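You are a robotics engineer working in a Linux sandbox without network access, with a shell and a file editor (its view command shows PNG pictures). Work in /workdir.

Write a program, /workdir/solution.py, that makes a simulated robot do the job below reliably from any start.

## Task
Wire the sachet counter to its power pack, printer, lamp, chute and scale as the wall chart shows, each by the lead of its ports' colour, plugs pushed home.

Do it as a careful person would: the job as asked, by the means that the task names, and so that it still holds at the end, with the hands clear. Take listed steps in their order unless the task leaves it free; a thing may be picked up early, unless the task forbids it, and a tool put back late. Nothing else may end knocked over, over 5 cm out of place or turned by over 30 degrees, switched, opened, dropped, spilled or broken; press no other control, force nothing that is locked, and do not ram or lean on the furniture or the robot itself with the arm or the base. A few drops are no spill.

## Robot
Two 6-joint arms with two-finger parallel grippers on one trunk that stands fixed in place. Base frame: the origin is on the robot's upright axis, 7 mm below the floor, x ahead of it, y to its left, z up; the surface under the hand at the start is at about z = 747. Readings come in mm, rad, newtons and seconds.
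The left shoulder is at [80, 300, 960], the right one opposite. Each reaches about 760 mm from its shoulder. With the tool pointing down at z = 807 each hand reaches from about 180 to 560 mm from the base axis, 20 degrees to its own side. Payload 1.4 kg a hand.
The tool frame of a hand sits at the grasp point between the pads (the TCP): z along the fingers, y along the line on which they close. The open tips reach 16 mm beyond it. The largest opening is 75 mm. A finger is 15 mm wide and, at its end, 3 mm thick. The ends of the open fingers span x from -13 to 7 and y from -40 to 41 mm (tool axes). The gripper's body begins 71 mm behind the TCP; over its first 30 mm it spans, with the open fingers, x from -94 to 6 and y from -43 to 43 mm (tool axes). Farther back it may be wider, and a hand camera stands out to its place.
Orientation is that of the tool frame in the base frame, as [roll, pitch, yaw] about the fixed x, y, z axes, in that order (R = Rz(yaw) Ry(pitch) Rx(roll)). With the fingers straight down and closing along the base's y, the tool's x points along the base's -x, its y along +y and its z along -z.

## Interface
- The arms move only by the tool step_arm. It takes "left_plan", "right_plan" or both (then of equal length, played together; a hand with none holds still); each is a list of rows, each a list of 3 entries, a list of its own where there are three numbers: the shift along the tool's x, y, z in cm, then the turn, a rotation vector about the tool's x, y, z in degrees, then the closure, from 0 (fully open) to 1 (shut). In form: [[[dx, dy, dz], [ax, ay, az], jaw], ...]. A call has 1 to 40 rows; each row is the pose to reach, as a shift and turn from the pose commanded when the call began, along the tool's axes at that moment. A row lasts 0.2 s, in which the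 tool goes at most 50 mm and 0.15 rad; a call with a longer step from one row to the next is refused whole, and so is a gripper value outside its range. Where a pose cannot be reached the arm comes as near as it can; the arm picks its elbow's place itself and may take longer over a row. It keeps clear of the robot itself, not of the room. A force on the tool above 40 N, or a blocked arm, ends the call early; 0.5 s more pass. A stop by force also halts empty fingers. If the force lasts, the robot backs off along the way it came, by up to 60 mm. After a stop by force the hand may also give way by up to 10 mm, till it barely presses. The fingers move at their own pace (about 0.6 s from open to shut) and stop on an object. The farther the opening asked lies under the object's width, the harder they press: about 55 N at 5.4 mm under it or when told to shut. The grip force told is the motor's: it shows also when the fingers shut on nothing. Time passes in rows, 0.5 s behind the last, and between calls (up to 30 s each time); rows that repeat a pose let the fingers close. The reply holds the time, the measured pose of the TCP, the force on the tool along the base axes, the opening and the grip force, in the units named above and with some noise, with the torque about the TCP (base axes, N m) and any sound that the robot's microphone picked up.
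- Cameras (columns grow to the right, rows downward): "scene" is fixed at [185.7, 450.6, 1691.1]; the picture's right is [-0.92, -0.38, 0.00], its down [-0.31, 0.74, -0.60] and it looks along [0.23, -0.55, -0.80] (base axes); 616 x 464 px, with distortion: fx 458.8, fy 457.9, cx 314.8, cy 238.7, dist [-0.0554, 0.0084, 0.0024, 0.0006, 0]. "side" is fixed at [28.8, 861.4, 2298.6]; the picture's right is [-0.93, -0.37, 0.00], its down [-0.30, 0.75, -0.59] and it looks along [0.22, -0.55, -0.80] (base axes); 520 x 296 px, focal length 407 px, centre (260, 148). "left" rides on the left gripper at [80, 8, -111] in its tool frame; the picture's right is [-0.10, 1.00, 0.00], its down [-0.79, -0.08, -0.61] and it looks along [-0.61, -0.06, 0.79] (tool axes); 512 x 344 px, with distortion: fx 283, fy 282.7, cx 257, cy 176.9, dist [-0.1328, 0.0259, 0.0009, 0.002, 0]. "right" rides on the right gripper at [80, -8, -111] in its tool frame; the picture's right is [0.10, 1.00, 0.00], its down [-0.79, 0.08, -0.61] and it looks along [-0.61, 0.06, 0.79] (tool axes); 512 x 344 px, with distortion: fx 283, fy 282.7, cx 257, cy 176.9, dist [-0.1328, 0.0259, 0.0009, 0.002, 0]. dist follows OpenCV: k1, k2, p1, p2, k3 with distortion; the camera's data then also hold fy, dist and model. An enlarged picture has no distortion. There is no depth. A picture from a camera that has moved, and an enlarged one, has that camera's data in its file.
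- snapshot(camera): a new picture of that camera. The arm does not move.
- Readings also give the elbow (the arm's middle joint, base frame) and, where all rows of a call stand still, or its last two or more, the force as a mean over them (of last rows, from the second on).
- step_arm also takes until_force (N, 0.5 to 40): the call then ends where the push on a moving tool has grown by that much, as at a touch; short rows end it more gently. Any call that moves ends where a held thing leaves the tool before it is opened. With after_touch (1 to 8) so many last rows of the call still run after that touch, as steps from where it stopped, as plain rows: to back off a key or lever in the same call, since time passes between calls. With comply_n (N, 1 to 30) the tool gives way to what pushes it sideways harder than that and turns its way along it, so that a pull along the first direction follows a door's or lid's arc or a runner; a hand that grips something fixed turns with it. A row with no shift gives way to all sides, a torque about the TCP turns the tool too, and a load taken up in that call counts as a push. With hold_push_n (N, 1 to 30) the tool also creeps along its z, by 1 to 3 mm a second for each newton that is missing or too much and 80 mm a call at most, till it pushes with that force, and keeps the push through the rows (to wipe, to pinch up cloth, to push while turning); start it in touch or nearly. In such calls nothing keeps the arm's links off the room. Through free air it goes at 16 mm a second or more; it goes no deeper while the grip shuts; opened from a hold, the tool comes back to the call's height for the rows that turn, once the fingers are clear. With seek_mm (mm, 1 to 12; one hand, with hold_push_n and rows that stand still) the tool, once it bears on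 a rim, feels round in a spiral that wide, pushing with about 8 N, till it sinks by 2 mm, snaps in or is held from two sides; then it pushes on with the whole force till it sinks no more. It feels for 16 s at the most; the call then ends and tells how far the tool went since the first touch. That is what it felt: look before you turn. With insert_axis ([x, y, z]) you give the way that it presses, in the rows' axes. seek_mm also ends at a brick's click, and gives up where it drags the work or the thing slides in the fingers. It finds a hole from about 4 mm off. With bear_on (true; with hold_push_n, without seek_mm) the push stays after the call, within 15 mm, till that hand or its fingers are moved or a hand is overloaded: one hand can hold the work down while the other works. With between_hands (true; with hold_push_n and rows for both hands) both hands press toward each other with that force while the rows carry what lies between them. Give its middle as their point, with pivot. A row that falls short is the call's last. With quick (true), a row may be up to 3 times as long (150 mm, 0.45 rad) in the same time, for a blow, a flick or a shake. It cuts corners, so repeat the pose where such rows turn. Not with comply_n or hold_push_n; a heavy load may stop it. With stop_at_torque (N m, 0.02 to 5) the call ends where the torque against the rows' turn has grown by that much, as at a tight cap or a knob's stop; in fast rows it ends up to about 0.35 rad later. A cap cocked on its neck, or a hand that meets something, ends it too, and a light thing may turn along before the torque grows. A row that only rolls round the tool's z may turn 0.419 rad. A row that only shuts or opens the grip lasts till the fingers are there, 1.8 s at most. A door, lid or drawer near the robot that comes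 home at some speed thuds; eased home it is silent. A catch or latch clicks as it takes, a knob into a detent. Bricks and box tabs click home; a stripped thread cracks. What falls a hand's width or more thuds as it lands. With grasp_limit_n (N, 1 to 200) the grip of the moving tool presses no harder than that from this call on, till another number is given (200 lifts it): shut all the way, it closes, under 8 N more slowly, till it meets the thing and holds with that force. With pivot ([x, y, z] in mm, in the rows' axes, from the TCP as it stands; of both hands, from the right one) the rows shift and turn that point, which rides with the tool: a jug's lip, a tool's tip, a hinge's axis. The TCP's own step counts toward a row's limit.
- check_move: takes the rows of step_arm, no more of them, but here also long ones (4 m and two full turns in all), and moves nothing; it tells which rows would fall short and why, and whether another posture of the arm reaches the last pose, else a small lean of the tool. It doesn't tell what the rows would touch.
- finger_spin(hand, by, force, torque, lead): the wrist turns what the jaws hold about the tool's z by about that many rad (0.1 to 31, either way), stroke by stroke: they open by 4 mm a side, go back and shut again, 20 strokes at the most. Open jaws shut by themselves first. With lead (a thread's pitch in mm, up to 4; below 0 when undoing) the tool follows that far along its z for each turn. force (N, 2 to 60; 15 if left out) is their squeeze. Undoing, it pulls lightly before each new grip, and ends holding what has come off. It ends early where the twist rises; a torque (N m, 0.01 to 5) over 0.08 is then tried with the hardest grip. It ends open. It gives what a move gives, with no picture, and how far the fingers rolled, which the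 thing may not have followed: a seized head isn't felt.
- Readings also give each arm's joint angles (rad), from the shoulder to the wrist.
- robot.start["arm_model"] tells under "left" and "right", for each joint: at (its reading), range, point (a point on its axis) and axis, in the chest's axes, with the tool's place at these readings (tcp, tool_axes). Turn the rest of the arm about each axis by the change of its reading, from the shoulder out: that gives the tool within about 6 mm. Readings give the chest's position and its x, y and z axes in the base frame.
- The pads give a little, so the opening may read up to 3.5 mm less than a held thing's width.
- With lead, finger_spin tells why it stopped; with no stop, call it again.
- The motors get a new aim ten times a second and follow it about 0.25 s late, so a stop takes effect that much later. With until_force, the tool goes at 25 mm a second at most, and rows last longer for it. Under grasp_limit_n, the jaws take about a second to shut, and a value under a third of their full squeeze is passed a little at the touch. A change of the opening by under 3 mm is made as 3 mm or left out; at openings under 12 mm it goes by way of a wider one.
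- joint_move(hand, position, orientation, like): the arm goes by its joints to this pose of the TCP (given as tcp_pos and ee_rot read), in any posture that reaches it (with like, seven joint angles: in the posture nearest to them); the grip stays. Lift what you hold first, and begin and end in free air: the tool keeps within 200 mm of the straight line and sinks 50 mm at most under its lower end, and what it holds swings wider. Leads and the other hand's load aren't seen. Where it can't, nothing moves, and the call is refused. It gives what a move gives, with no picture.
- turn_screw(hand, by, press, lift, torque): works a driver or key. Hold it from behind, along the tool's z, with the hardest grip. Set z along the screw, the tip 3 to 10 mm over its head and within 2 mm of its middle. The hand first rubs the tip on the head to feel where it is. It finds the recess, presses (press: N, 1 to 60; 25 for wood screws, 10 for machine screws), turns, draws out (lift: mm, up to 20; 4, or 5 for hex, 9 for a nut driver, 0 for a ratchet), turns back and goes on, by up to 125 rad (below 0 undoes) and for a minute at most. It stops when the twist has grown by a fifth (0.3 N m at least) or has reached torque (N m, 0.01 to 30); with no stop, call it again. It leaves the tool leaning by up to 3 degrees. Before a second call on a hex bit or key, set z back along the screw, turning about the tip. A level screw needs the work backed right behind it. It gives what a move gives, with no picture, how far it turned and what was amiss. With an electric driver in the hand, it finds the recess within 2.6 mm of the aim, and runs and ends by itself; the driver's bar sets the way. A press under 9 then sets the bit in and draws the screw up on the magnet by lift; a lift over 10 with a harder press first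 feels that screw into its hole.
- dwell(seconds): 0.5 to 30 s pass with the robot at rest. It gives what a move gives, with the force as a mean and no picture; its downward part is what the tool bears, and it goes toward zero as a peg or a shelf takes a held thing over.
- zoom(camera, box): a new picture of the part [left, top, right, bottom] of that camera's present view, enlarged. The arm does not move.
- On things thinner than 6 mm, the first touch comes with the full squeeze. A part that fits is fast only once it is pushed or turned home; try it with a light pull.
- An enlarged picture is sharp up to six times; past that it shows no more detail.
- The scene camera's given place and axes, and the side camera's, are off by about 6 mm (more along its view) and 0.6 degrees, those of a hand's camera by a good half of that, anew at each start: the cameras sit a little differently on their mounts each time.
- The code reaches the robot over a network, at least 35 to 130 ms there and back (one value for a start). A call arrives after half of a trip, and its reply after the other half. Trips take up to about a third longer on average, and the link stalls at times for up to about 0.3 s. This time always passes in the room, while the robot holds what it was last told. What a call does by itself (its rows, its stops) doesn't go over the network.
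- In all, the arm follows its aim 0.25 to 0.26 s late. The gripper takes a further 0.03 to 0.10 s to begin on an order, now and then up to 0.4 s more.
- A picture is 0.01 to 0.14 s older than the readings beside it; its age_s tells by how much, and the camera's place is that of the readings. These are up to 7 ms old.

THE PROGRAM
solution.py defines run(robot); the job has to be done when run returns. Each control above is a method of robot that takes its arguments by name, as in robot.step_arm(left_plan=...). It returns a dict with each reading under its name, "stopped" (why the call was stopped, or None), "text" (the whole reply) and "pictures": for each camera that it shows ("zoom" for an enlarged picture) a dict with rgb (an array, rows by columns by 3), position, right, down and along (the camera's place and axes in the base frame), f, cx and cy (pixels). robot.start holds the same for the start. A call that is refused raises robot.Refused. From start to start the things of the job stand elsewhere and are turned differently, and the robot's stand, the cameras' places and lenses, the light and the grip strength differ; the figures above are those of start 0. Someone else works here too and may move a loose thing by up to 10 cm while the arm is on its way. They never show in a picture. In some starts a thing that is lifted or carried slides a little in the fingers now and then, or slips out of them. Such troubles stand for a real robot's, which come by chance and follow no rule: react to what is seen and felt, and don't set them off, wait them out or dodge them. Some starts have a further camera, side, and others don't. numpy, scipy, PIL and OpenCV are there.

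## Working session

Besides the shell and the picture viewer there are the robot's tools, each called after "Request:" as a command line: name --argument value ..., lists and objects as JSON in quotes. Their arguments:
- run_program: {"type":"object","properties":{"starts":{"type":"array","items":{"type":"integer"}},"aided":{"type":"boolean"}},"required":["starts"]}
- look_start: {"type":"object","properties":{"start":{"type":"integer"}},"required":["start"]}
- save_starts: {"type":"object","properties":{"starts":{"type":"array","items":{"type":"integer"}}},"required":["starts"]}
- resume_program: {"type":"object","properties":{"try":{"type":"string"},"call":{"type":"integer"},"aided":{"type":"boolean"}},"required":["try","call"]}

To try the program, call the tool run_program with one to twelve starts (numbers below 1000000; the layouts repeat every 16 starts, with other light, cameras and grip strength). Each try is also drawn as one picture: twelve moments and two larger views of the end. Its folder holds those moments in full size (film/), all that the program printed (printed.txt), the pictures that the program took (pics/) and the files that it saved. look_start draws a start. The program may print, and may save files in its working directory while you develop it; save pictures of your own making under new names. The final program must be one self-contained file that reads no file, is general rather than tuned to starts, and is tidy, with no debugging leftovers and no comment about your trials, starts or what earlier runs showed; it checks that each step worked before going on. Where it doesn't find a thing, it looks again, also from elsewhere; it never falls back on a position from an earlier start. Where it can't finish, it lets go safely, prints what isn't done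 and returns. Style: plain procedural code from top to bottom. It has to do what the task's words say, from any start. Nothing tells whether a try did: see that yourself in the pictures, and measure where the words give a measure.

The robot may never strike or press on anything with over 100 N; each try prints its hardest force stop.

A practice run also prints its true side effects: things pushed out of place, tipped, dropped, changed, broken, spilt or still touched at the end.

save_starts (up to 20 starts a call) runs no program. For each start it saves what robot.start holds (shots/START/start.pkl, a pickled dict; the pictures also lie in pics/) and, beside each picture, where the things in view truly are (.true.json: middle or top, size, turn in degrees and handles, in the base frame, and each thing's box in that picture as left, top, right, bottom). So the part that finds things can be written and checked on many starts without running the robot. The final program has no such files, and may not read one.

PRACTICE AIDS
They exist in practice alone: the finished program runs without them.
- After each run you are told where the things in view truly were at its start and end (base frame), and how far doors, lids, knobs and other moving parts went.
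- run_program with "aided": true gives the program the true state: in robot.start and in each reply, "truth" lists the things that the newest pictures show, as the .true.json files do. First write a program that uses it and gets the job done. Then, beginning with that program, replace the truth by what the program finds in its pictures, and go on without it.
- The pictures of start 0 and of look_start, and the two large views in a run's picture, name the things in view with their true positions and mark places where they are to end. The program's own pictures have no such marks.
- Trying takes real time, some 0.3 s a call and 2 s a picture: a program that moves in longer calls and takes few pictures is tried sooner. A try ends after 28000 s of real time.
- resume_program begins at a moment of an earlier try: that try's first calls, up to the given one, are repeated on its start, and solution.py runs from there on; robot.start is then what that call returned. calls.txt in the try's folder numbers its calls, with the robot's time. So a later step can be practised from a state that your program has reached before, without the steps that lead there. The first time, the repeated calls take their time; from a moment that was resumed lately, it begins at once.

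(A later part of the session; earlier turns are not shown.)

```bash
cd /workdir && cat src/d_see.py
```

```text
# ---------------------------------------------------------------- finding the plugs

def lying(x, y, heading, radius=RADIUS):
    """The pose of a plug, or of a piece of cord, that lies on the table."""
    return pose(turn("z", np.radians(heading)), [x, y, TABLE + radius])


def heading_of(plug):
    return bearing(plug[:2, 0])


def seat(port):
    """The pose of a plug that is home in this port."""
    return pose(np.eye(3), port_place(port) - [BODY, 0, 0])


def cord_start(port):
    """Where the cord leaves a plug that is home in this port."""
    return port_place(port) - [2 * BODY + BOOT, 0, 0]


def ring(x, half_y, half_z, radius):
    angles = np.radians(np.arange(5, 360, 10))
    c, s = np.cos(angles), np.sin(angles)
    return np.c_[0 * c + x, (half_y - radius) * np.sign(c) + radius * c, (half_z - radius) * np.sign(s) + radius * s]


def plug_solids(colour):
    """The body, the boot and the pin of a plug, each as its rear ring followed by its front ring."""
    half, (thin, thick) = WIDTH[colour] / 2, BOOT_RADII
    section = (half, RADIUS, RADIUS if half == RADIUS else CORNER)
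    return [np.r_[ring(-BODY, *section), ring(BODY, *section)],
            np.r_[ring(-BODY - BOOT, thin, thin, thin), ring(-BODY, thick, thick, thick)],
            np.r_[ring(BODY, *PIN_SECTION[colour]), ring(BODY + PIN[colour] - 1, *PIN_SECTION[colour])]]


def map_grid():
    x, y = np.meshgrid(np.arange(MAP_CORNER[0], -3), np.arange(MAP_CORNER[1], -MAP_CORNER[1]))
    return np.dstack([x, y, 0 * x + TABLE + 5])


def to_edge(points):
    """How far points lie inside the table's slanting front edge."""
    return S["edge"][2] - np.asarray(points)[..., :2] @ S["edge"][:2]


def top_view(view, grid):
    """A view as seen from above: its log ratio to the bare table nearby, what is seen and what is bare."""
    pixels, eye = project(view, view["camera"], grid), view["camera"][:3, 3]
    share = (eye[2] + S["cal"][3] - TRUNK_MIDDLE - TRUNK_HALF) / (eye[2] - grid[0, 0, 2])
    past_trunk = apply(bench_in_base(S["cal"]), eye + max(share, 0.0) * (grid - eye))[..., 0] > TRUNK_FRONT + 5
    seen = (sample(view["free"], pixels) > 0.99) & past_trunk & (to_edge(grid) > 6)
    if seen.sum() < 2000:
        raise Trouble("the %s camera does not see the table" % view["hand"])
    shade = np.log(sample(cv2.GaussianBlur(view["image"], (0, 0), 0.7), pixels) + 4)
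    shade = (shade - np.median(shade[seen], axis=0)) * seen[..., None]
    grey = shade.mean(2)
    level = cv2.medianBlur(np.uint8(np.clip(128 + 100 * grey, 0, 255)), 61) / 100 - 1.28
    bare = np.uint8(seen & (np.ptp(cv2.blur(shade, (3, 3)), axis=2) < 0.1) & (np.abs(grey - level) < 0.1) & (level > -0.7))
    bare = cv2.morphologyEx(cv2.medianBlur(bare, 3), cv2.MORPH_OPEN, disc(4))
    weight = np.float32(bare * (np.abs(grey - level) < 0.06))
    ground = cv2.GaussianBlur(shade * weight[..., None], (0, 0), 14) / (cv2.GaussianBlur(weight, (0, 0), 14) + 1e-4)[..., None]
    return shade, ground, seen, bare


def find_edge(views):
    """Fits a line to where the bare table ends at the front left."""
    grid = map_grid()
    _, _, seen, bare = (np.sum(part, axis=0) for part in zip(*[top_view(view, grid) for view in views]))
    left, lines = (grid[..., 1] > 2 * PORT_PITCH) & (seen > 0), []
    for angle in np.radians(np.arange(0, 60, 0.5)):
        normal = np.array([-np.cos(angle), np.sin(angle)])
        votes = np.bincount(np.int32(grid[left][:, :2] @ normal), bare[left] / seen[left] - 0.5)
        step = np.correlate(np.pad(votes, 25), np.repeat([1, -1], 25))
        lines.append((step.max(), *normal, np.argmax(step)))
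    S["edge"] = np.array(max(lines)[1:])
    dev_print("edge", max(lines))  # DEV


def raised(points, eye, colour):
    """Moves points of the top view up their lines of sight, to where a plugged cord hangs."""
    ports = [port_place(port)[:2] for port in ports_of(colour)]
    true = points
    for _ in range(3 * bool(ports)):
        out = np.clip((cdist(true[:, :2], ports).min(1) - 2 * BODY - BOOT) / HANG, 0, 1)
        true = points + (eye - points) * (-points[:, 2] * (1 - out) ** 3 * (1 + 3 * out) / (eye[2] - points[:, 2]))[:, None]
    return true


def solid_parts(mask, sure):
    """The patches of a mask that hold enough sure points."""
    labels = cv2.connectedComponents(np.uint8(mask))[1]
    return mask & (np.bincount(labels.ravel(), sure.ravel())[labels] > 30)


def map_sheet(view, grid):
    """How much each point of a top view looks like each lead, where the leads are, and how well it is seen."""
    shade, ground, seen, _ = top_view(view, grid)
    seated = [apply(seat(port), solid) for port in S["plugged"] for solid in plug_solids(COLOURS[port % 5])[:2]]
    weights = (grid[..., 0] > WEIGHTS[0]) & (grid[..., 1] > port_place(5)[1] + WEIGHTS[1])
    loose = seen & ~weights & (sample(cover(view, view["camera"], seated, 3), project(view, view["camera"], grid)) == 0)
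    grey = shade.mean(2)
    dark = cv2.morphologyEx(np.where(seen, grey, -3), cv2.MORPH_CLOSE, disc(14)) - grey
    ridge, light = (grey - cv2.morphologyEx(np.where(seen, grey, 3), cv2.MORPH_OPEN, disc(size)) for size in (4, 16))
    r, g, b = rgb = np.moveaxis(shade - ground, -1, 0)
    layers = {"black": np.minimum(-rgb.max(0), dark + 0.1), "white": np.minimum(rgb.min(0), light) + np.minimum(0.6 * ridge, 0.09),
              "yellow": np.minimum(r, g) - b, "red": r - np.maximum(g, b), "blue": b - (r + 2 * g) / 3}
    layers = {colour: np.float32(layer / CONTRAST[colour] * loose) for colour, layer in layers.items()}
    masks = {colour: (layer > np.maximum(0.4, 0.5 * cv2.dilate(layer, disc(3)))) & (grid[..., 0] < -9) for colour, layer in layers.items()}
    masks["black"] &= layers["black"] > 0.7
    masks["white"] &= (ridge > 0.08) | (layers["white"] > 0.75)
    masks = {colour: solid_parts(mask, layers[colour] > (1.0 if colour == "black" else 0.45)) for colour, mask in masks.items()}
    inner = np.minimum(cv2.distanceTransform(np.uint8(seen), cv2.DIST_L2, 3), 30)
    return layers, masks, inner / np.linalg.norm(grid - view["camera"][:3, 3], axis=2) ** 2


def make_map(views):
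    """For each colour, how much each square mm of the table looks like that lead, and the lead's points."""
    grid, layers, clouds = map_grid(), {}, {}
    sheets, masks, worths = zip(*[map_sheet(view, grid) for view in views])
    best = np.max(worths, axis=0)
    for colour in COLOURS:
        layers[colour] = np.max([sheet[colour] * (worth == best) for sheet, worth in zip(sheets, worths)], axis=0)
        points = np.concatenate([raised(grid[mask[colour] & (worth > 0.8 * best)], view["camera"][:3, 3], colour)
                                 for view, mask, worth in zip(views, masks, worths)])
        clouds[colour] = np.unique(np.round(points / 2) * 2, axis=0)
    return layers, clouds


def trace(cloud, start, end=None):
    """The middle line of a lead in steps of STEP mm, from start to end, or as far as it is seen."""
    points = np.r_[[start], np.unique(cloud[:, :2], axis=0), [start if end is None else end]]
    spans = cdist(points, points)
    cost, before = dijkstra(np.where(spans < 200, 0.1 + spans + spans ** 2 / 3, 0), indices=0, return_predecessors=True)
    before, followed = np.maximum(before, 0), np.zeros(len(points))
    for point in np.argsort(cost):
        span = spans[point, before[point]]
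        followed[point] = followed[before[point]] + min(span, 10 - span)
    chain = [np.argmax(followed) if end is None else len(points) - 1]
    while chain[0]:
        chain.insert(0, before[chain[0]])
    near = np.exp(-(spans[chain] / 6) ** 2)
    line = near @ points / near.sum(1, keepdims=True)
    run = np.r_[0, np.cumsum(np.linalg.norm(np.diff(line, axis=0), axis=1))]
    return np.array([np.interp(np.arange(0, run[-1] + 1, STEP), run, part) for part in line.T]).T


def cord_at(cloud, place, heading):
    """The pose of the piece of cord nearest to place that points about along heading, or None."""
    for reach in (12, 12, 12):
        points = cloud[np.linalg.norm(cloud[:, :2] - place, axis=1) < reach, :2]
        if len(points) < 8:
            return None
        place = points.mean(0)
    spreads, axes = np.linalg.eigh(np.cov(points.T))
    if spreads[0] > 2.6 ** 2 or spreads[1] < 5.5 ** 2:
        return None
    return lying(*place, heading + wrap(2 * (bearing(axes[:, 1]) - heading)) / 2, CORD)


def plug_pattern(colour, heading):
    """Weights that add up to 1 over a plug with its cord and bare table around it. A pin may pass for white."""
    x, y = np.meshgrid(np.arange(-40, 41), np.arange(-40, 41))
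    along, across, _ = np.moveaxis(np.dstack([x, y, 0 * x]) @ turn("z", np.radians(heading)), -1, 0)
    distance = box_distance(along, across, BODY, WIDTH[colour] / 2, 1)
    clear = (np.abs(along) > BODY + (11 if colour == "white" else 4)) & (np.abs(along) < BODY + 24)
    body = np.clip(-distance - 0.5, 0, 1)
    around = np.clip(3 - np.abs(distance - 4), 0, 1) * ((along > -BODY) | (np.abs(across) > 6))
    cord = np.clip(2.5 - np.abs(across), 0, 1) * clear * (along < 0)
    ahead = (np.abs(across) < 9) * clear * (along > 0)
    return np.float32(0.8 * body / body.sum() + 0.2 * cord / cord.sum() - 0.6 * around / around.sum() - 0.7 * ahead / ahead.sum())


def find_plugs(layers, clouds, colour):
    """The plugs of this colour on the map, the clearest first."""
    layer = np.pad(layers[colour], 52)
    bulk, found = cv2.blur(layer, (11, 11)), []
    patterns = [plug_pattern(colour, heading) for heading in range(0, 360, 5)]
    for _ in range(10):
        row, column = np.unravel_index(np.argmax(bulk), bulk.shape)
        if bulk[row, column] < 0.5:
            break
        part = layer[row - 50:row + 51, column - 50:column + 51] / bulk[row, column]
        part = np.clip(3 * part - (1.5 if colour == "black" else 1.0), 0, 1)
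        scores = np.array([cv2.matchTemplate(part, pattern, cv2.TM_CCORR) for pattern in patterns])
        step, dy, dx = np.unravel_index(np.argmax(scores), scores.shape)
        found.append((scores.max(), lying(*(np.array([column + dx, row + dy]) - 62 + MAP_CORNER), 5 * step)))
        cv2.circle(bulk, (int(column), int(row)), 14, 0, -1)
    plugs = []
    for score, plug in sorted(found, key=lambda entry: -entry[0]):
        if all(np.linalg.norm(plug[:2, 3] - other[:2, 3]) > 16 for other in plugs) and score > 0.5: dev_print("  plug", colour, plug[:2, 3], round(heading_of(plug)), score)  # DEV
        on_lead = np.sum(cdist(clouds[colour][:, :2], [plug[:2, 3]]) < 16) > 30
        if score > 0.71 and on_lead and all(np.linalg.norm(plug[:2, 3] - other[:2, 3]) > 26 for other in plugs):
            plugs.append(plug)
    return plugs


def plug_edges(colour, eye):
    """The edges of a plug that show from eye (in the plug's frame), as short pieces."""
    pieces = []
    for part, solid in enumerate(plug_solids(colour)):
        rear, front = np.split(solid, 2)
        facing = np.sum(np.cross(np.roll(rear, -1, 0) - rear, front - rear) * (eye - rear), axis=1) > 0
        lines = [np.stack([rear, np.roll(rear, -1, 0)], 1)[facing | (eye[0] < rear[0, 0])],
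                 np.stack([front, np.roll(front, -1, 0)], 1)[facing | (eye[0] > front[0, 0])],
                 np.stack([rear, front], 1)[facing != np.roll(facing, 1)]]
        for a, b in np.concatenate(lines):
            points = np.linspace(a, b, 2 + int(np.linalg.norm(b - a) / 1.5))
            pieces += [(part, *pair) for pair in zip(points, points[1:])]
    parts, starts, ends = map(np.array, zip(*pieces))
    rays = starts[:, None] + np.arange(1, 45)[:, None] * eye / np.linalg.norm(eye)
    inside = box_distance(rays[..., 1], rays[..., 2], WIDTH[colour] / 2, RADIUS, RADIUS) < 0
    shown = (parts == 0) | ~(inside & (np.abs(rays[..., 0]) < BODY)).any(1)
    return np.stack([starts, ends])[:, shown]


def edge_field(image):
    """The strength and the doubled direction of the edges in a picture, whatever their contrast."""
    dy, dx = np.gradient(cv2.GaussianBlur(np.log(image + 15), (0, 0), 1.6), axis=(0, 1))
    energy = (dx * dx + dy * dy).sum(2)
    scale = cv2.GaussianBlur(energy, (0, 0), 4) + 4 * np.median(energy) + 1e-5
    return np.dstack([(dx * dx - dy * dy).sum(2), 2 * (dx * dy).sum(2)]) / scale[..., None]


def fit_plug(view, colour, guess, spread):
    """Fits the plug's edges to a view, and tells how well they match.

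    spread is how far off the guess may be: roll, pitch and yaw in degrees, then x, y and z,
    all along the plug's own axes.
    """
    spread = np.r_[np.radians(spread[:3]), spread[3:]]
    field, random = edge_field(view["image"]), np.random.default_rng(0)
    trials, plug = 1.3 * random.normal(size=(3000, 6)), guess
    for blur in (0.9, 0.7, 0.5, 0.4, 0.3, 0.2, 0.2, 0.12, 0.12):
        turns = Rotation.from_rotvec(trials[:, :3] * spread[:3]).as_matrix()
        eye = apply(inv(plug), view["camera"][:3, 3])
        edges = plug_edges(colour, eye)[:, None] @ turns.transpose(0, 2, 1) + (trials[:, 3:] * spread[3:])[:, None]
        starts, ends = project(view, inv(guess) @ view["camera"], edges)
        sigma = blur * view["f"] / np.linalg.norm(eye)
        found = sample(cv2.GaussianBlur(field, (0, 0), sigma), (starts + ends) / 2) * np.hypot(1, sigma / 1.5)
        u, v = np.moveaxis(ends - starts, -1, 0)
        length = np.hypot(u, v) + 1e-6
        match = (((v * v - u * u) * found[..., 0] - 2 * u * v * found[..., 1]) / length).sum(1) / length.sum(1)
        order = np.argsort((trials ** 2).sum(1) / 2 - 30 * match)
        best = trials[order[:40]]
        plug = guess @ nudge(np.eye(4), best[0] * spread)
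        trials = np.r_[best, np.repeat(best, 25, 0) + random.normal(size=(1000, 40)) @ (best - best.mean(0)) / 10]
    dev_fit([view], colour, guess, plug, match[order[0]])  # DEV
    return plug, match[order[0]]
```

```bash
cd /workdir && cat src/b_cal.py
```

```text
# ---------------------------------------------------------------- pictures

def project(view, camera, points):
    local = (np.asarray(points) - camera[:3, 3]) @ camera[:3, :3]
    return view["centre"] + view["f"] * local[..., :2] / np.maximum(local[..., 2:], 1.0)


def sample(image, pixels):
    pixels = np.clip(pixels, -1e4, 1e4).astype(np.float32)
    if pixels.ndim == 2:
        return cv2.remap(image, pixels[None], None, cv2.INTER_LINEAR)[0]
    return cv2.remap(image, pixels, None, cv2.INTER_LINEAR)


def disc(radius):
    return cv2.getStructuringElement(cv2.MORPH_ELLIPSE, (2 * int(radius) + 1,) * 2)


def cover(view, camera, solids, margin):
    """A mask of the pixels that lie within margin of any of these convex solids."""
    mask = np.zeros(view["image"].shape[:2], np.uint8)
    for points in solids:
        depth = (np.asarray(points) - camera[:3, 3]) @ camera[:3, 2]
        if depth.min() > 10:
            hull = cv2.convexHull(np.round(project(view, camera, points)).astype(np.int32))
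            cv2.fillConvexPoly(mask, hull, 1)
            cv2.polylines(mask, [hull], True, 1, 1 + int(2 * margin * view["f"] / depth.mean()))
    return mask


def finger_solids(opening):
    solids = [[[x, s * (opening / 2 + y), z] for z, front, thick in pair for x in (front, 6.5) for y in (0, thick)]
              for s in (-1, 1) for pair in zip(FINGER, FINGER[1:])]
    return solids + [list(itertools.product((-94, 6.5), (-45, 45), (-64, -100)))]


def look(hand, box=WIDE):
    """A picture from the hand's camera, with the camera's place in the bench frame."""
    picture = S["robot"].zoom(camera=hand, box=[int(edge) for edge in box])["pictures"]["zoom"]
    dev_picture(hand, picture)  # DEV
    return make_view(hand, picture)


def given_camera(picture):
    u, _, vt = np.linalg.svd(np.array([picture["right"], picture["down"], picture["along"]]).T)
    return pose(u @ vt, picture["position"])


def make_view(hand, picture):
    view = {"hand": hand, "image": picture["rgb"].astype(np.float32), "f": picture["f"],
            "centre": np.array([picture["cx"], picture["cy"]]), "slack": S["slack"][hand],
            "q": inverse(hand, given_camera(picture) @ inv(S["given mount"][hand]))}
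    view["camera"] = view_camera(view, S["cal"])
    fingers = cover(view, camera_mount(hand), finger_solids(S["reply"][hand + "_width"]), 1.2)
    view["free"] = (1 - fingers).astype(np.float32)
    return view


def view_camera(view, cal):
    return true_pose(view["hand"], view["q"], cal, view["slack"]) @ camera_mount(view["hand"], cal)


def look_at(hand, point, reach):
    """An enlarged picture that shows at least reach mm around a bench-frame point."""
    lens = S["lens"][hand]
    local = apply(inv(here(hand) @ camera_mount(hand)), point)
    ray = local[:2] / max(local[2], 1.0)
    middle = np.array([lens["cx"], lens["cy"]]) + lens["f"] * ray * (1 + lens["dist"][0] * min(ray @ ray, 1.0))
    size = np.array(lens["rgb"].shape[1::-1])
    half = size * min(0.5, lens["f"] * reach / max(local[2], 1.0) / size[1])
    middle = np.clip(middle, half, size - half)
    return look(hand, np.r_[middle - half, middle + half])


def colourness(image, colour):
    """A measure that is higher on things of this colour than around them."""
    r, g, b = np.moveaxis(image + 8, -1, 0)
    mean = (r + g + b) / 3
    if colour == "white":
        return np.log(np.minimum(np.minimum(r, g), b))
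    if colour == "black":
        return -np.log(np.maximum(np.maximum(r, g), b))
    return {"red": r - g, "blue": b - (r + 2 * g) / 3, "yellow": np.minimum(r, g) - b}[colour] / mean


# ---------------------------------------------------------------- calibration

def find_finger_tips(view, brightness, mount, opening):
    y, z = np.meshgrid(np.arange(-20, 20, 0.125), np.arange(-32, 28, 0.125))
    ky, kz = np.meshgrid(np.arange(-40, 41) * 0.125, np.arange(-40, 41) * 0.125)
    inside = ((np.abs(ky) < 0.5) & (kz < -0.9)).astype(np.uint8)
    outside = ((np.abs(np.hypot(ky, kz + 1) - 3.2) < 0.3) & (kz > -1.5)).astype(np.uint8)
    tips = []
    for s in (-1, 1):
        grid = np.dstack([0 * y + FINGER_TIP[0], s * (opening / 2 + FINGER_TIP[1] + y), FINGER_TIP[2] + z])
        pixels = project(view, mount, grid)
        patch = cv2.GaussianBlur(sample(brightness, pixels), (0, 0), 1.2)
        light, dark = cv2.erode(patch, outside, borderValue=0), cv2.dilate(patch, inside, borderValue=255)
        at = np.unravel_index(np.argmax(light - dark), patch.shape)
        if light[at] < 1.3 * dark[at]:
            return None
        tip = (np.abs(y - y[at]) < 2.5) & (np.abs(z - z[at]) < 2.2) & (patch < (light[at] + dark[at]) / 2)
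        end = np.nonzero(tip.sum(1) >= 5)[0].max()
        tips.append(pixels[end, round(np.nonzero(tip[end - 5:end])[1].mean())])
    return np.array(tips)


def calibrate_mount(hand):
    """Finds how the camera sits on the hand from where it sees the open fingertips."""
    given, pictures = S["given mount"][hand], []
    S["opening"][hand] = OPEN
    for y, pitch in ((300, 5), (220, 0), (260, 50), (330, 60), (180, 10)):
        goal = inverse(hand, tool(0, pitch, [280 + pitch, y * SIDE[hand], 950 + pitch]))
        play(hand, between(hand, S["aim"][hand], goal) + [goal])
        view = look(hand, (130, 62, 382, 232))
        pictures.append(view["image"].max(2) / np.percentile(view["image"], 80) * 120)
        opening = S["reply"][hand + "_width"]
        tips = find_finger_tips(view, np.max(pictures, 0), given, opening) if len(pictures) > 1 else None
        if tips is not None:
            points = [[FINGER_TIP[0], s * (opening / 2 + FINGER_TIP[1]), FINGER_TIP[2]] for s in (-1, 1)]
            fit = least_squares(lambda x: np.r_[3 * (project(view, nudge(given, x), points) - tips).ravel(),
                                                x / [0.004, 0.004, 0.004, 4, 4, 4]], np.zeros(6), x_scale="jac")
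            dev_print("mount", hand, fit.x, fit.cost)  # DEV
            if fit.cost < 15:
                S["mount"][hand] = nudge(given, fit.x)
                return
    raise Trouble("the %s camera does not show its fingertips" % hand)


def port_place(port, cal=None):
    """Ports 0 to 4 are the counter's, 5 to 9 those of the devices, both in the order of COLOURS."""
    return np.array([0.0, (S["cal"] if cal is None else cal)[PORT_Y + port], 0.0])


def match_plate(view, camera, place, colour, blur):
    """Compares the picture with a port's plate. Gives the normal equations for the camera's nudge."""
    sight = place - camera[:3, 3]
    depth = sight @ camera[:3, 2]
    if depth < 30 or sight[0] < 0.4 * np.linalg.norm(sight):
        return None
    pixel = depth / view["f"]
    step = max(0.3, 0.6 * pixel, 0.4 * blur)
    count = int((PLATE + 2.2 + blur) / step)
    y, z = np.meshgrid(np.arange(-count, count + 1) * step, np.arange(-count, count + 1) * step)
    points = place + np.dstack([0 * y, y, z])
    pixels = project(view, camera, points)
    seen = sample(view["free"], pixels) > 0.99
    if seen.mean() < 0.2:
        return None
    patch = sample(view["image"], pixels)
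    if blur:
        share = cv2.GaussianBlur(seen.astype(np.float32), (0, 0), blur / step)
        patch = cv2.GaussianBlur(patch * seen[..., None], (0, 0), blur / step) / np.maximum(share, 1e-3)[..., None]
    soft = np.sqrt(blur ** 2 + (0.9 * pixel) ** 2 + 0.2 ** 2)
    rim, hole = box_distance(y, z, PLATE, PLATE, 1.6) / soft, box_distance(y, z, *HOLE[colour]) / soft
    thin = min(1, 0.3 / soft)
    shapes = np.dstack([ndtr(-rim), thin * np.exp(-rim ** 2 / 2), ndtr(-hole), thin * np.exp(-hole ** 2 / 2)])
    along_z, along_y = (part[seen] for part in np.gradient(shapes, step, axis=(0, 1)))
    basis = np.dstack([shapes, 1 + 0 * y, y / 100, z / 100])[seen]
    patch, rays, weight = patch[seen], points[seen] - camera[:3, 3], np.ones(seen.sum())
    for _ in range(3):
        ridge = np.diag([1, 1, 1, 1, 0, 1, 1]) * 2e-4 * len(basis)
        solver = np.linalg.inv(basis.T @ (basis * weight[:, None]) + ridge) @ (basis.T * weight)
        paints = solver @ patch
        rest = patch - basis @ paints
        error = np.linalg.norm(rest, axis=1)
        scale = max(3 * np.median(error), 0.15 * np.linalg.norm(paints[:4], axis=1).max(), 1.0)
        weight = 1 / (1 + (error / scale) ** 2) ** 2
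    H, b = np.zeros((6, 6)), np.zeros(6)
    for channel in range(3):
        gy, gz = along_y @ paints[:4, channel], along_z @ paints[:4, channel]
        slope = np.c_[-(gy * rays[:, 1] + gz * rays[:, 2]) / rays[:, 0], gy, gz]
        J = np.c_[np.cross(rays, slope), slope]
        J -= basis @ (solver @ J)
        H += J.T @ (J * weight[:, None])
        b += J.T @ (weight * rest[:, channel])
    signal = (basis[:, :4] @ paints[:4]).var(0).sum()
    noise = (weight * error ** 2).sum() / weight.sum()
    trust = step ** 2 / ((noise + 4) * 12 * soft ** 2)
    trust /= 1 + trust * (H[4, 4] + H[5, 5]) / 2 * (0.08 + 0.1 * pixel) ** 2
    return {"H": H * trust, "b": b * trust, "quality": signal / (signal + np.mean(error ** 2)),
            "seen": seen.mean(), "paint": paints[0] + paints[4]}


def find_counter(view):
    """The camera's rough place in the bench frame, from the counter's three coloured plates."""
    hsv = cv2.cvtColor(cv2.GaussianBlur(view["image"], (0, 0), 0.8) / 255, cv2.COLOR_RGB2HSV)
    blobs = []
    for hue in HUE.values():
        mask = (np.abs(wrap(hsv[..., 0] - hue)) < 22) & (hsv[..., 1] > 0.42) & (view["free"] > 0)
        outlines = cv2.findContours(mask.astype(np.uint8), cv2.RETR_EXTERNAL, cv2.CHAIN_APPROX_NONE)[0]
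        solid = [cv2.moments(o) for o in outlines if cv2.contourArea(o) > max(50, 0.85 * cv2.contourArea(cv2.convexHull(o)))]
        blobs.append([(m["m10"] / m["m00"], m["m01"] / m["m00"], np.sqrt(m["m00"])) for m in solid])
    best, best_camera = 3.0, None
    for trio in map(np.array, itertools.product(*blobs)):
        pixels, spacing = trio[:, :2], np.linalg.norm(trio[0, :2] - trio[2, :2]) / 2
        if np.linalg.norm(pixels[1] - pixels.mean(0)) > 0.1 * spacing or not 1.3 < spacing / trio[1, 2] < 2.5:
            continue
        ray = np.r_[(pixels[0] - view["centre"]), view["f"]] * PORT_PITCH / spacing
        guess = pose(view["camera"][:3, :3], -view["camera"][:3, :3] @ ray)
        places, spread = [port_place(port) for port in (2, 3, 4)], np.array([0.1, 0.05, 0.2, 100, 100, 100])
        fit = least_squares(lambda x: np.r_[3 * (project(view, nudge(guess, x), places) - pixels).ravel(), x / spread],
                            np.zeros(6), x_scale="jac")
        camera = nudge(guess, fit.x)
        for blur in (3, 2, 2, 1, 1, 0):
            plates = [match_plate(view, camera, port_place(port), COLOURS[port], blur) for port in range(blur > 1, 5)]
            plates = [plate for plate in plates if plate]
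            H = np.diag(spread ** -2) + sum(plate["H"] for plate in plates)
            camera = nudge(camera, np.linalg.solve(H, sum(plate["b"] for plate in plates) - gap(camera, guess) / spread ** 2))
        quality = sum(plate["quality"] for plate in plates)
        if quality > best:
            best, best_camera = quality, camera
    return best_camera


def camera_slopes(view, cal):
    """How the view's camera moves with each entry of the calibration."""
    camera, slopes = view_camera(view, cal), np.zeros((6, len(cal)))
    for entry in [*range(4), *range(HAND_AT[view["hand"]], HAND_AT[view["hand"]] + 10)]:
        slopes[:, entry] = gap(view_camera(view, cal + 1e-5 * np.eye(len(cal))[entry]), camera) / 1e-5
    return slopes


def learn_camera(view, camera):
    """Takes a roughly known place of the camera into the calibration."""
    cal, noise = S["cal"], np.diag([0.01, 0.01, 0.01, 3.0, 3.0, 3.0]) ** 2
    for _ in range(4):
        J = camera_slopes(view, cal)
        gain = S["doubt"] @ J.T @ np.linalg.inv(J @ S["doubt"] @ J.T + noise)
        cal = S["cal"] + gain @ (gap(camera, view_camera(view, cal)) + J @ (cal - S["cal"]))
    S["cal"], S["doubt"] = cal, S["doubt"] - gain @ J @ S["doubt"]
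    view["camera"] = camera


def aim_at_plates(view, ports, reach=22):
    """Turns the view's camera so that the coloured plates fall roughly where they are seen."""
    y, z = np.meshgrid(np.arange(-reach - 19.0, reach + 20), np.arange(-reach - 19.0, reach + 20))
    total, used = np.zeros(y.shape), []
    for port in ports:
        pixels = project(view, view["camera"], port_place(port) + np.dstack([0 * y, y, z]))
        if COLOURS[port % 5] in HUE and sample(view["free"], pixels).mean() > 0.7:
            patch = np.clip(colourness(sample(view["image"], pixels), COLOURS[port % 5]), 0.2, 0.7)
            total += cv2.blur(patch, (27, 27)) - cv2.blur(patch, (39, 39))
            used.append(port_place(port))
    if used:
        row, column = np.unravel_index(np.argmax(total[19:-19, 19:-19]), (2 * reach + 1,) * 2)
        wanted = np.mean(used, 0) - view["camera"][:3, 3]
        seen = wanted + [0, column - reach, row - reach]
        view["camera"] = nudge(view["camera"], np.r_[np.cross(seen, wanted) / (wanted @ wanted), 0, 0, 0])


def learn_plates(view):
    """Fits the view to the plates found so far and takes the result into the calibration."""
    size = len(PRIOR)
    prior = np.diag(np.r_[np.zeros(size), np.array([0.002, 0.004, 0.002, 0.5, 0.5, 0.7]) ** -2])
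    prior[:size, :size] = np.linalg.inv(S["doubt"])
    J = np.c_[camera_slopes(view, S["cal"]), np.eye(6)]
    expected, camera, change = view_camera(view, S["cal"]), view["camera"], np.zeros(size + 6)
    for blur in (4, 3, 2, 1, 0, 0):
        H, b, good = prior.copy(), np.zeros(size + 6), 0
        for port in S["found"]:
            plate = match_plate(view, camera, port_place(port, S["cal"] + change[:size]), COLOURS[port % 5], blur)
            if plate and plate["seen"] > 0.5 and plate["quality"] > (0.3 if blur else 0.65) and (port % 5 or blur < 3):
                A, now = J.copy(), gap(camera, expected)
                A[4, PORT_Y + port] -= 1
                now[4] -= change[PORT_Y + port]
                H += A.T @ plate["H"] @ A
                b += A.T @ (plate["b"] + plate["H"] @ now)
                good += 1
        change = np.linalg.solve(H, b)
        camera = nudge(expected, J @ change)
    dev_print("learn", view["hand"], good, round(change @ prior @ change, 1), J @ change * [57, 57, 57, 1, 1, 1])  # DEV
    if good < 2 or change @ prior @ change > 60:
        return False
    S["cal"], S["doubt"] = S["cal"] + change[:size], np.linalg.inv(H)[:size, :size]
    view["camera"] = camera
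    return True


def find_device_ports(view):
    """Looks along the row, on both sides of the counter, for the plates that are still missing."""
    ys = np.arange(-520.0, 521.0)
    y, z = np.meshgrid(ys, np.arange(-18.0, 19.0))
    pixels = project(view, view["camera"], np.dstack([0 * y, y, z]))
    strip, free = sample(view["image"], pixels), sample(view["free"], pixels)
    usable = (cv2.blur(free, (37, 37))[18] > 0.97) & (np.abs(ys) > 2.7 * PORT_PITCH)
    usable &= np.abs(ys - view["camera"][1, 3]) < -0.9 * view["camera"][0, 3]
    for port in sorted(set(range(5, 10)) - set(S["found"])):
        colour = COLOURS[port - 5]
        measure = colourness(strip, colour)
        score = np.where(usable, (cv2.blur(measure, (27, 27)) - cv2.blur(measure, (37, 37)))[18], -1)
        if colour == "white":
            score = np.where(usable, (cv2.blur(measure, (23, 15)) - cv2.blur(measure, (13, 5)))[18], -1)
        for _ in range(3):
            if score.max() <= 0:
                break
            place = np.array([0, ys[np.argmax(score)], 0])
            score[np.abs(ys - place[1]) < 15] = -1
            for blur in (2, 1, 1, 0, 0):
                plate = match_plate(view, view["camera"], place, colour, blur)
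                if not plate:
                    break
                place[1:] -= np.linalg.solve(plate["H"][4:, 4:] + 0.1 * np.eye(2), plate["b"][4:])
            if plate and plate["quality"] > 0.75 and abs(place[2]) < 3 and name_colour(plate["paint"]) == colour:
                S["cal"][PORT_Y + port] = place[1]
                S["found"].append(port)
                dev_print("port", colour, place, plate["quality"])  # DEV
                break


def name_colour(rgb):
    hue, saturation, value = cv2.cvtColor(np.float32(np.clip(rgb, 1, 255) / 255)[None, None], cv2.COLOR_RGB2HSV)[0, 0]
    if saturation > 0.45 and value > 0.15:
        return min(HUE, key=lambda colour: abs(wrap(hue - HUE[colour])))
    return "white" if value > 0.35 else "black"


def calibrate_arm(hand):
    """Finds the counter, then looks at the row of ports from many sides."""
    s = SIDE[hand]
    S["opening"][hand] = 10.0
    for y, heading, pitch in ((90, 0, 45), (60, -25, 45), (160, 15, 45), (0, 0, 38), (120, -10, 52)):
        goal = inverse(hand, tool(heading * s, pitch, [330, y * s, 930]))
        play(hand, between(hand, S["aim"][hand], goal) + [goal])
        view = look(hand)
        camera = find_counter(view)
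        if camera is not None:
            learn_camera(view, camera)
            if learn_plates(view):
                break
    else:
        raise Trouble("the %s camera does not find the counter" % hand)
    find_device_ports(view)
    tour = [(-130, -60, 90, 0, 40), (-75, -70, 50, 0, 52), (-130, -90, 75, 40, 40), (-130, 30, 75, 35, 30),
            (-75, 70, 50, 0, 52), (-130, 150, 75, -40, 45), (-130, 200, 80, 0, 45), (-75, 240, 50, 0, 52),
            (-130, 200, 75, 35, 45), (-140, 310, 90, -30, 30), (-130, 290, 80, 0, 45)]
    for x, y, z, heading, pitch in tour:
        goal = tool(heading * s, pitch, [x, y * s, z])
        if room_at(hand, goal, 10.0) < 8:
            continue
        travel(hand, goal)
        view = look(hand)
        aim_at_plates(view, S["found"])
        if learn_plates(view):
            find_device_ports(view)
```

```bash
cd /workdir && ls; cat mv.sh lg.sh off.py t20.py t26.py mp.py ed.py; ls runs | tail -20; ls runs/023_start12
```

```text
ed.py
lg.sh
lib.py
lint.py
mont.py
mp.py
mv.sh
off.py
pics
poses.pkl
runs
sh.py
shots
snaps.py
solution.py
src
src_022
src_v1
start0
t1.py
t10.py
t11.py
t12.py
t13.py
t14.py
t15.py
t16.py
t17.py
t18.py
t19.py
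t2.py
t20.py
t21.py
t22.py
t23.py
t24.py
t25.py
t26.py
t3.py
t30.py
t31.py
t32.py
t33.py
t34.py
t35.py
t36.py
t4.py
t5.py
t6.py
t7.py
t8.py
t9.py
tab.py
tr.py
v
views.pkl
#!/bin/bash
# mv.sh run [first] [last]: the moves and setbacks, short
N=200 ./lg.sh $1 "MOVE\|TROUBLE" 130 $2 $3 | sed -e 's/ grip.*\]//' -e 's/[()]//g' -e 's/\.\]/]/g' -e 's/MOVE \(.\)[a-z]*/\1/' -e 's/behind \([0-9]*\)\(\.0\)\?/b\1/' -e 's/, /,/g' -e 's/\],\[/>/' -e 's/\[\[//' -e 's/\]\]//' -e 's/TROUBLE/!/' -e 's/the //g' -e 's/ lead does not lie as it seemed to/ MOVED/' -e 's/fingers do not hold/MISS/' | awk '/!/{k=$0; sub(/^[^!]*/,"",k); if (k!=last || k !~ /no lead/) printf " %s", k; last=k; next} {last=""; printf "\n%s", $0}' | head -${N:-45}; echo
#!/bin/bash
# lg.sh run pattern [width] [first call] [last call]   (never more than 70 lines)
awk -F'[|\\]]' -v a=${4:-0} -v b=${5:-999999} '$2>=a && $2<=b' runs/$1/log.txt | grep -h "$2" | sed -e 's/  */ /g' -e 's/\[ /[/g' -e 's/ \]/]/g' -e 's/\(\.[0-9]\)[0-9]\([] ]\)/\1\2/g' -e 's/array//g' -e 's/\.,/,/g' -e 's/^\[[0-9.]*|/[/' | cut -c1-${3:-150} | head -${N:-70}
# offline helpers
import glob,pickle,sys,os
os.environ["OMP_NUM_THREADS"]=os.environ["OPENBLAS_NUM_THREADS"]="1"
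if os.path.exists("/workdir/v/m.png"): os.remove("/workdir/v/m.png")
for f in sorted(glob.glob('/workdir/src/[a-g]_*.py'))+['/workdir/src/dev.py']: exec(open(f).read())
from mont import mont
QUIET=[False]
def dev_print(*a):
    if not QUIET[0]: print(*[round(float(x),2) if isinstance(x,(float,np.floating)) else x for x in a])
def dev_save(*a): pass
def unp(path):
    L=[]
    with open(path,'rb') as f:
        try:
            while True: L.append(pickle.load(f))
        except EOFError: pass
    return L
def shots(folder):
    L=unp(f'/workdir/runs/{folder}/shots.pkl'); files=sorted(glob.glob(f'/workdir/runs/{folder}/pics/*_zoom.png'),key=lambda f:int(os.path.basename(f).split('_')[0]))
    return [(*l,f) for l,f in zip(L,files[-len(L):])]
def load(shot):
    n,hand,pic,st,f=shot
    S.clear(); S['plugged']=[]; S['sighted']=[]; S['edge']=np.array([0,0,999.]); S.update(st); pic=dict(pic); pic['rgb']=cv2.imread(f)[:,:,::-1]
    v=make_view(hand,pic); v['n']=n; v['file']=f
    return v
from off import *
import time
def surveys(folder):
    sh=shots(folder); out=[]; cur=[]
    for s in sh:
        if abs(s[2]['f']-sh_f(sh))<8 and s[2]['position'][2]>1030: cur.append(s)
        elif cur: out.append(cur); cur=[]
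    if cur: out.append(cur)
    return [c for c in out if len(c)>=6]
def sh_f(sh):
    fs=[round(s[2]['f']) for s in sh if s[2]['position'][2]>1030 and s[0]>60]
    return max(set(fs),key=fs.count)
if __name__=="__main__":
  ims=[]
  for folder in sys.argv[1:]:
    for k,sv in enumerate(surveys(folder)):
        views=[load(s) for s in sv]; t=time.time()
        QUIET[0]=k>0
        find_edge(views); t1=time.time(); QUIET[0]=True
        L,C=make_map(views); t2=time.time()
        plugs={c:find_plugs(L,c) for c in COLOURS}
        lines=[trace(C[c],plugs[c][0][:2,3] if plugs[c] else trace(C[c])[-1]) for c in COLOURS]
        print(folder,k,[len(plugs[c]) for c in COLOURS],[5*len(l) for l in lines],[len(C[c]) for c in COLOURS],round(t1-t,1),round(t2-t1,1),round(time.time()-t2,1))
    ims.append(np.hstack(dev_map_image(views,C,sum(plugs.values(),[]),lines)))
  cv2.imwrite('v/m.png',cv2.resize(np.vstack(ims)[:,:,::-1],None,fx=0.85,fy=0.85,interpolation=cv2.INTER_AREA))
# planner on given surveys: run:n
from t20 import *
for a in sys.argv[1:]:
    folder,ns=a.split(':'); svs=surveys(folder)
    views=[load(s) for s in svs[0]]; QUIET[0]=True; find_edge(views); plan_spots(); keep={k:S[k] for k in ("edge","spots","handy")}
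    for n in map(int,ns.split(',')):
        sv=min(svs,key=lambda s:abs(s[-1][0]-n)); views=[load(s) for s in sv]; S.update(keep); QUIET[0]=True
        L,C=make_map(views); ends=[e for c in COLOURS for e in loose_ends(c,L,C)]; QUIET[0]=os.environ.get('V')!='1'; t=time.time()
        move=next_move(ends,L,C); QUIET[0]=False; print(a,n,round(time.time()-t,1),end=' '); dev_move(views,C,ends,move); DEV.setdefault('ims',[]).append(DEV['map'][:,130:1010,::-1])
ims=DEV['ims']+[DEV['ims'][0]*0]
cv2.imwrite('v/m.png',cv2.resize(np.vstack([np.hstack(ims[i:i+2]) for i in range(0,len(ims)-1,2)]),None,fx=0.8,fy=0.8,interpolation=cv2.INTER_AREA))
# mp.py run:n,n,...  -> maps (photo + clouds), cropped
import sys,cv2,numpy as np,glob,os
if os.path.exists('v/m.png'): os.remove('v/m.png')
ims=[]; both=os.environ.get('B','1')=='1'; sc=float(os.environ.get('SC','0.8'))
for a in sys.argv[1:]:
    r,ns=a.split(':'); fs=sorted(glob.glob(f'runs/{r}/dbg/*_map.jpg')); ids=[int(os.path.basename(f)[:4]) for f in fs]
    pick=[]
    for part in ns.split(','):
        if '-' in part: lo,hi=map(int,part.split('-')); pick+=[i for i,n in enumerate(ids) if lo<=n<=hi]
        else: pick.append(int(np.argmin(np.abs(np.array(ids)-int(part)))))
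    for i in pick:
        im=cv2.imread(fs[i]); A,B=im[:,130:1010].copy(),im[:,1210:2090]
        cv2.putText(A,'%s:%d'%(r.split('start')[1],ids[i]),(4,300),0,0.7,(0,255,255),2)
        ims+=[A,B] if both else [A]
while len(ims)%2: ims.append(ims[0]*0)
cv2.imwrite('v/m.png',cv2.resize(np.vstack([np.hstack(ims[i:i+2]) for i in range(0,len(ims),2)]),None,fx=sc,fy=sc,interpolation=cv2.INTER_AREA))
import re
def rep(f,a,b,n=1):
    p='/workdir/src/'+f; s=open(p).read(); assert s.count(a)==n,(f,a,s.count(a)); open(p,'w').write(s.replace(a,b))
def fn(f,name,new):
    """replace a whole top-level function"""
    p='/workdir/src/'+f; s=open(p).read(); m=re.search(r'^def %s\(.*?(?=^(def |# ----|class )|\Z)'%name,s,re.S|re.M); assert m,name
    open(p,'w').write(s[:m.start()]+(new.strip('\n')+'\n\n\n' if new.strip() else '')+s[m.end():])
020_start1
021_start1
022_start0
022_start1
022_start2
022_start3
022_start4
022_start5
023_start0
023_start1
023_start10
023_start11
023_start12
023_start13
023_start4
023_start5
023_start6
023_start7
023_start8
023_start9
calls.txt
dbg
film
film.png
lens.pkl
log.txt
pics
printed.txt
replies.pkl
shots.pkl
solution.py
```

```bash
cd /workdir && for s in 12 13 9 0; do echo "== $s"; ./mv.sh 023_start$s; done; B=0 SC=0.7 python3 mp.py 023_start12:0-700
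```

```text
== 12

[103] r red 8 b45 -77,-242,-107>-178,-291,-80 59 
[140] r red 8 b0 -175,-339,-85 2 
[189] l red 3 b0 -53,63,75>-190,65,100 27 
[224] r red 3 b0 -191,66,100 0 
[273] l black 5 b0 -96,307,80 65 
[323] l black 0 b0 -181,-47,-90 0 
[372] r yellow 7 b0 -210,-289,-95 82 s12
[419] r yellow 2 b0 -213,148,80 35 
[471] l white 6 b60 -87,79,95>-136,201,40 108 
[509] r white 6 b0 -126,266,115>-70,165,60 60 
[550] l white 6 b45 -93,189,-20>-112,175,20 47  ! MISS white lead
[583] l white 6 b180 -181,95,76>-239,-22,20 70 
[621] l white 6 b75 -175,36,13>-197,214,-100 47 
[660] l white 1 b210 -239,100,-63>-226,247,-80 73 
[701] l white 6 b75 -144,316,-69>-217,264,-100 67  ! white MOVED
[731] l white 1 b180 -221,207,-64>-221,242,-80 76 
[770] l white 6 b60 -234,237,114>-200,67,-120 64 
[810] l white 6 b0 -263,149,5>-230,90,-100 43 
[849] l white 6 b0 -232,103,-70 19 s-12
[942] l white 1 b90 -109,44,-5>-160,65,0 50 
[981] l white 1 b0 -51,52,10 3  ! white plug sits askew in fingers
[1032] l white 1 b45 -101,36,-2>-124,94,-40 62 
[1070] l white 1 b45 -125,71,12>-222,84,-100 62 
[1108] l white 1 b0 -221,-7,-60 3 s-12 ! white plug sits askew in fingers
[1157] l white 1 b0 -62,48,0 25 
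[1215] r blue 9 b240 -151,24,-96>-210,98,-60 157 
[1251] r blue 9 b180 -227,43,-58>-241,-362,80 57  ! no lead can be taken as it lies
== 13

[97] r red 8 b0 -76,-275,-95 36 s24
[145] l red 3 b0 -45,101,75>-190,40,100 23 
[181] l white 6 b0 -142,315,105 59 
[257] l white 1 b0 -83,-138,-65 0 
[309] r red 3 b0 -194,45,95 72 
[359] l yellow 7 b0 -210,-309,-85 84 
[412] r yellow 2 b0 -244,148,100 5 
[459] r blue 9 b0 -108,-304,-50 101 
[507] r blue 4 b300 -105,-298,112>-80,-345,120 74 
[547] r blue 4 b285 -98,-327,109>-88,-382,120 80  ! MISS blue lead
[580] r blue 4 b225 -118,-271,112>-111,-332,100 89  ! MISS blue lead
[613] l black 5 b0 -191,218,115>-150,315,80 94 
[648] l black 5 b0 -151,322,85 0 
[697] r blue 4 b225 -119,-273,110>-171,-382,100 106  ! MISS blue lead
[728] r blue 4 b315 -91,-356,103>-75,-395,100 111  ! MISS blue lead
[768] l black 0 b210 -148,123,-98>-174,247,-100 85 
[804] l black 0 b0 -170,49,-65 0 
[854] r blue 4 b135 -141,-181,110>-213,-368,80 96 
[890] r blue 4 b0 -208,-212,50 2 
== 9

[103] r red 8 b0 -107,-158,-125>-170,-210,-40 40 
[143] r red 8 b0 -176,-231,-65 0 
[194] l red 3 b90 -72,19,58>-135,-88,60 34 
[233] l red 3 b0 -103,-5,30>-170,65,60 31 
[271] r red 3 b0 -176,62,65 2 
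[332] r blue 9 b0 -39,-311,-85>-110,-335,-60 54 
[371] r blue 9 b0 -114,-335,-65 0 
[432] r blue 4 b0 -74,-19,65>-90,-110,60 70 
[471] l blue 4 b0 -94,-109,45 2 
[541] r yellow 7 b0 -205,-286,-60 82 
[591] r yellow 2 b0 -208,127,75 37 
[645] l black 5 b0 -120,235,120 98 s-24
[702] l black 0 b0 -232,-23,-100 0 
[751] l white 6 b0 -55,199,70>-90,215,40 85 
[788] l white 6 b0 -94,213,45 4  ! white MOVED
[816] l white 6 b0 -94,213,45>-70,165,0 30  ! white MOVED
[844] l white 6 b0 -94,213,45 32  ! white MOVED
[872] l white 6 b135 -171,105,66>-178,73,60 45 
[911] l white 6 b0 -128,197,70 25  ! white MOVED
[939] l white 6 b0 -128,196,70>-150,65,40 46 
[980] l white 6 b150 -250,14,64>-225,-56,40 47 
[1020] l white 6 b45 -177,26,56>-192,176,60 32 
[1064] l white 6 b0 -168,221,60 5 
[1116] l white 1 b165 -155,26,-77>-219,202,-80 74 
[1158] l white 1 b0 -162,30,-45 0  ! no clear way for left arm ! no clear way for left arm
== 0

[94] r blue 9 b0 -120,-300,-60 67  ! no clear way for right arm
[135] r blue 9 b0 -123,-301,-60>-90,-310,-60 19 
[175] r blue 9 b0 -92,-315,-60 12  ! no clear way for right arm
[217] r blue 9 b0 -93,-317,-60>-110,-410,-80 28 
[255] r blue 9 b0 -113,-415,-80 0  ! no clear way for right arm
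[297] r blue 9 b0 -113,-416,-80 28  ! no clear way for right arm
[339] r blue 9 b0 -113,-418,-75>-90,-360,-60 28 
[379] r blue 9 b0 -91,-362,-55 9  ! no clear way for right arm
[421] r blue 4 b0 -134,29,70 27 
[487] r blue 9 b0 -90,-370,-40>-90,-260,-40 32 
[524] r blue 9 b0 -95,-260,0>-170,-135,100 35 
[563] r blue 9 b0 -167,-132,95 0  ! no clear way for right arm
[605] r blue 9 b0 -165,-130,90>-150,-35,80 26 
[644] r blue 9 b0 -149,-42,90 0  ! no clear way for right arm
[687] r blue 9 b0 -151,-46,90>-130,65,80 26 
[725] r blue 9 b0 -132,44,75 12  ! blue plug sits askew in fingers
[781] r red 8 b0 -24,-308,-75>-90,-285,-60 58 
[821] r red 8 b0 -91,-292,-70 0 
[879] l red 3 b0 -44,99,70>-70,-35,60 44 
[916] r red 3 b0 -73,-33,30 4 
[963] r blue 9 b45 -69,-348,-34>-158,-316,-80 60 
[1000] r blue 9 b0 -149,-355,-55 7 s-12 ! blue plug sits askew in fingers
[1056] r blue 9 b165 -166,-285,-63>-192,-167,-60 65 
[1093] r blue 9 b0 -112,-287,-25>-130,-435,-80 56 
[1131] r blue 9 b0 -130,-430,-70 38  ! no clear way for right arm
[1176] r blue 9 b60 -152,-376,-69>-160,-326,-80 49 
[1215] r blue 9 b0 -154,-379,-65 28  ! no clear way for right arm
[1258] r blue 9 b0 -156,-380,-65>-130,15,80 52 
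[1296] r blue 9 b0 -136,-2,60 72  ! no clear way for right arm
[1339] l black 5 b0 -146,249,100 76 s-12
[1387] l blue 9 b0 -122,-8,25>-170,190,80 30 
[1424] r blue 9 b0 -173,190,55 46 
[1494] r black 0 b0 -199,-42,-100>-170,-10,-80 61 
[1534] l black 0 b0 -173,-4,-80 0 
```

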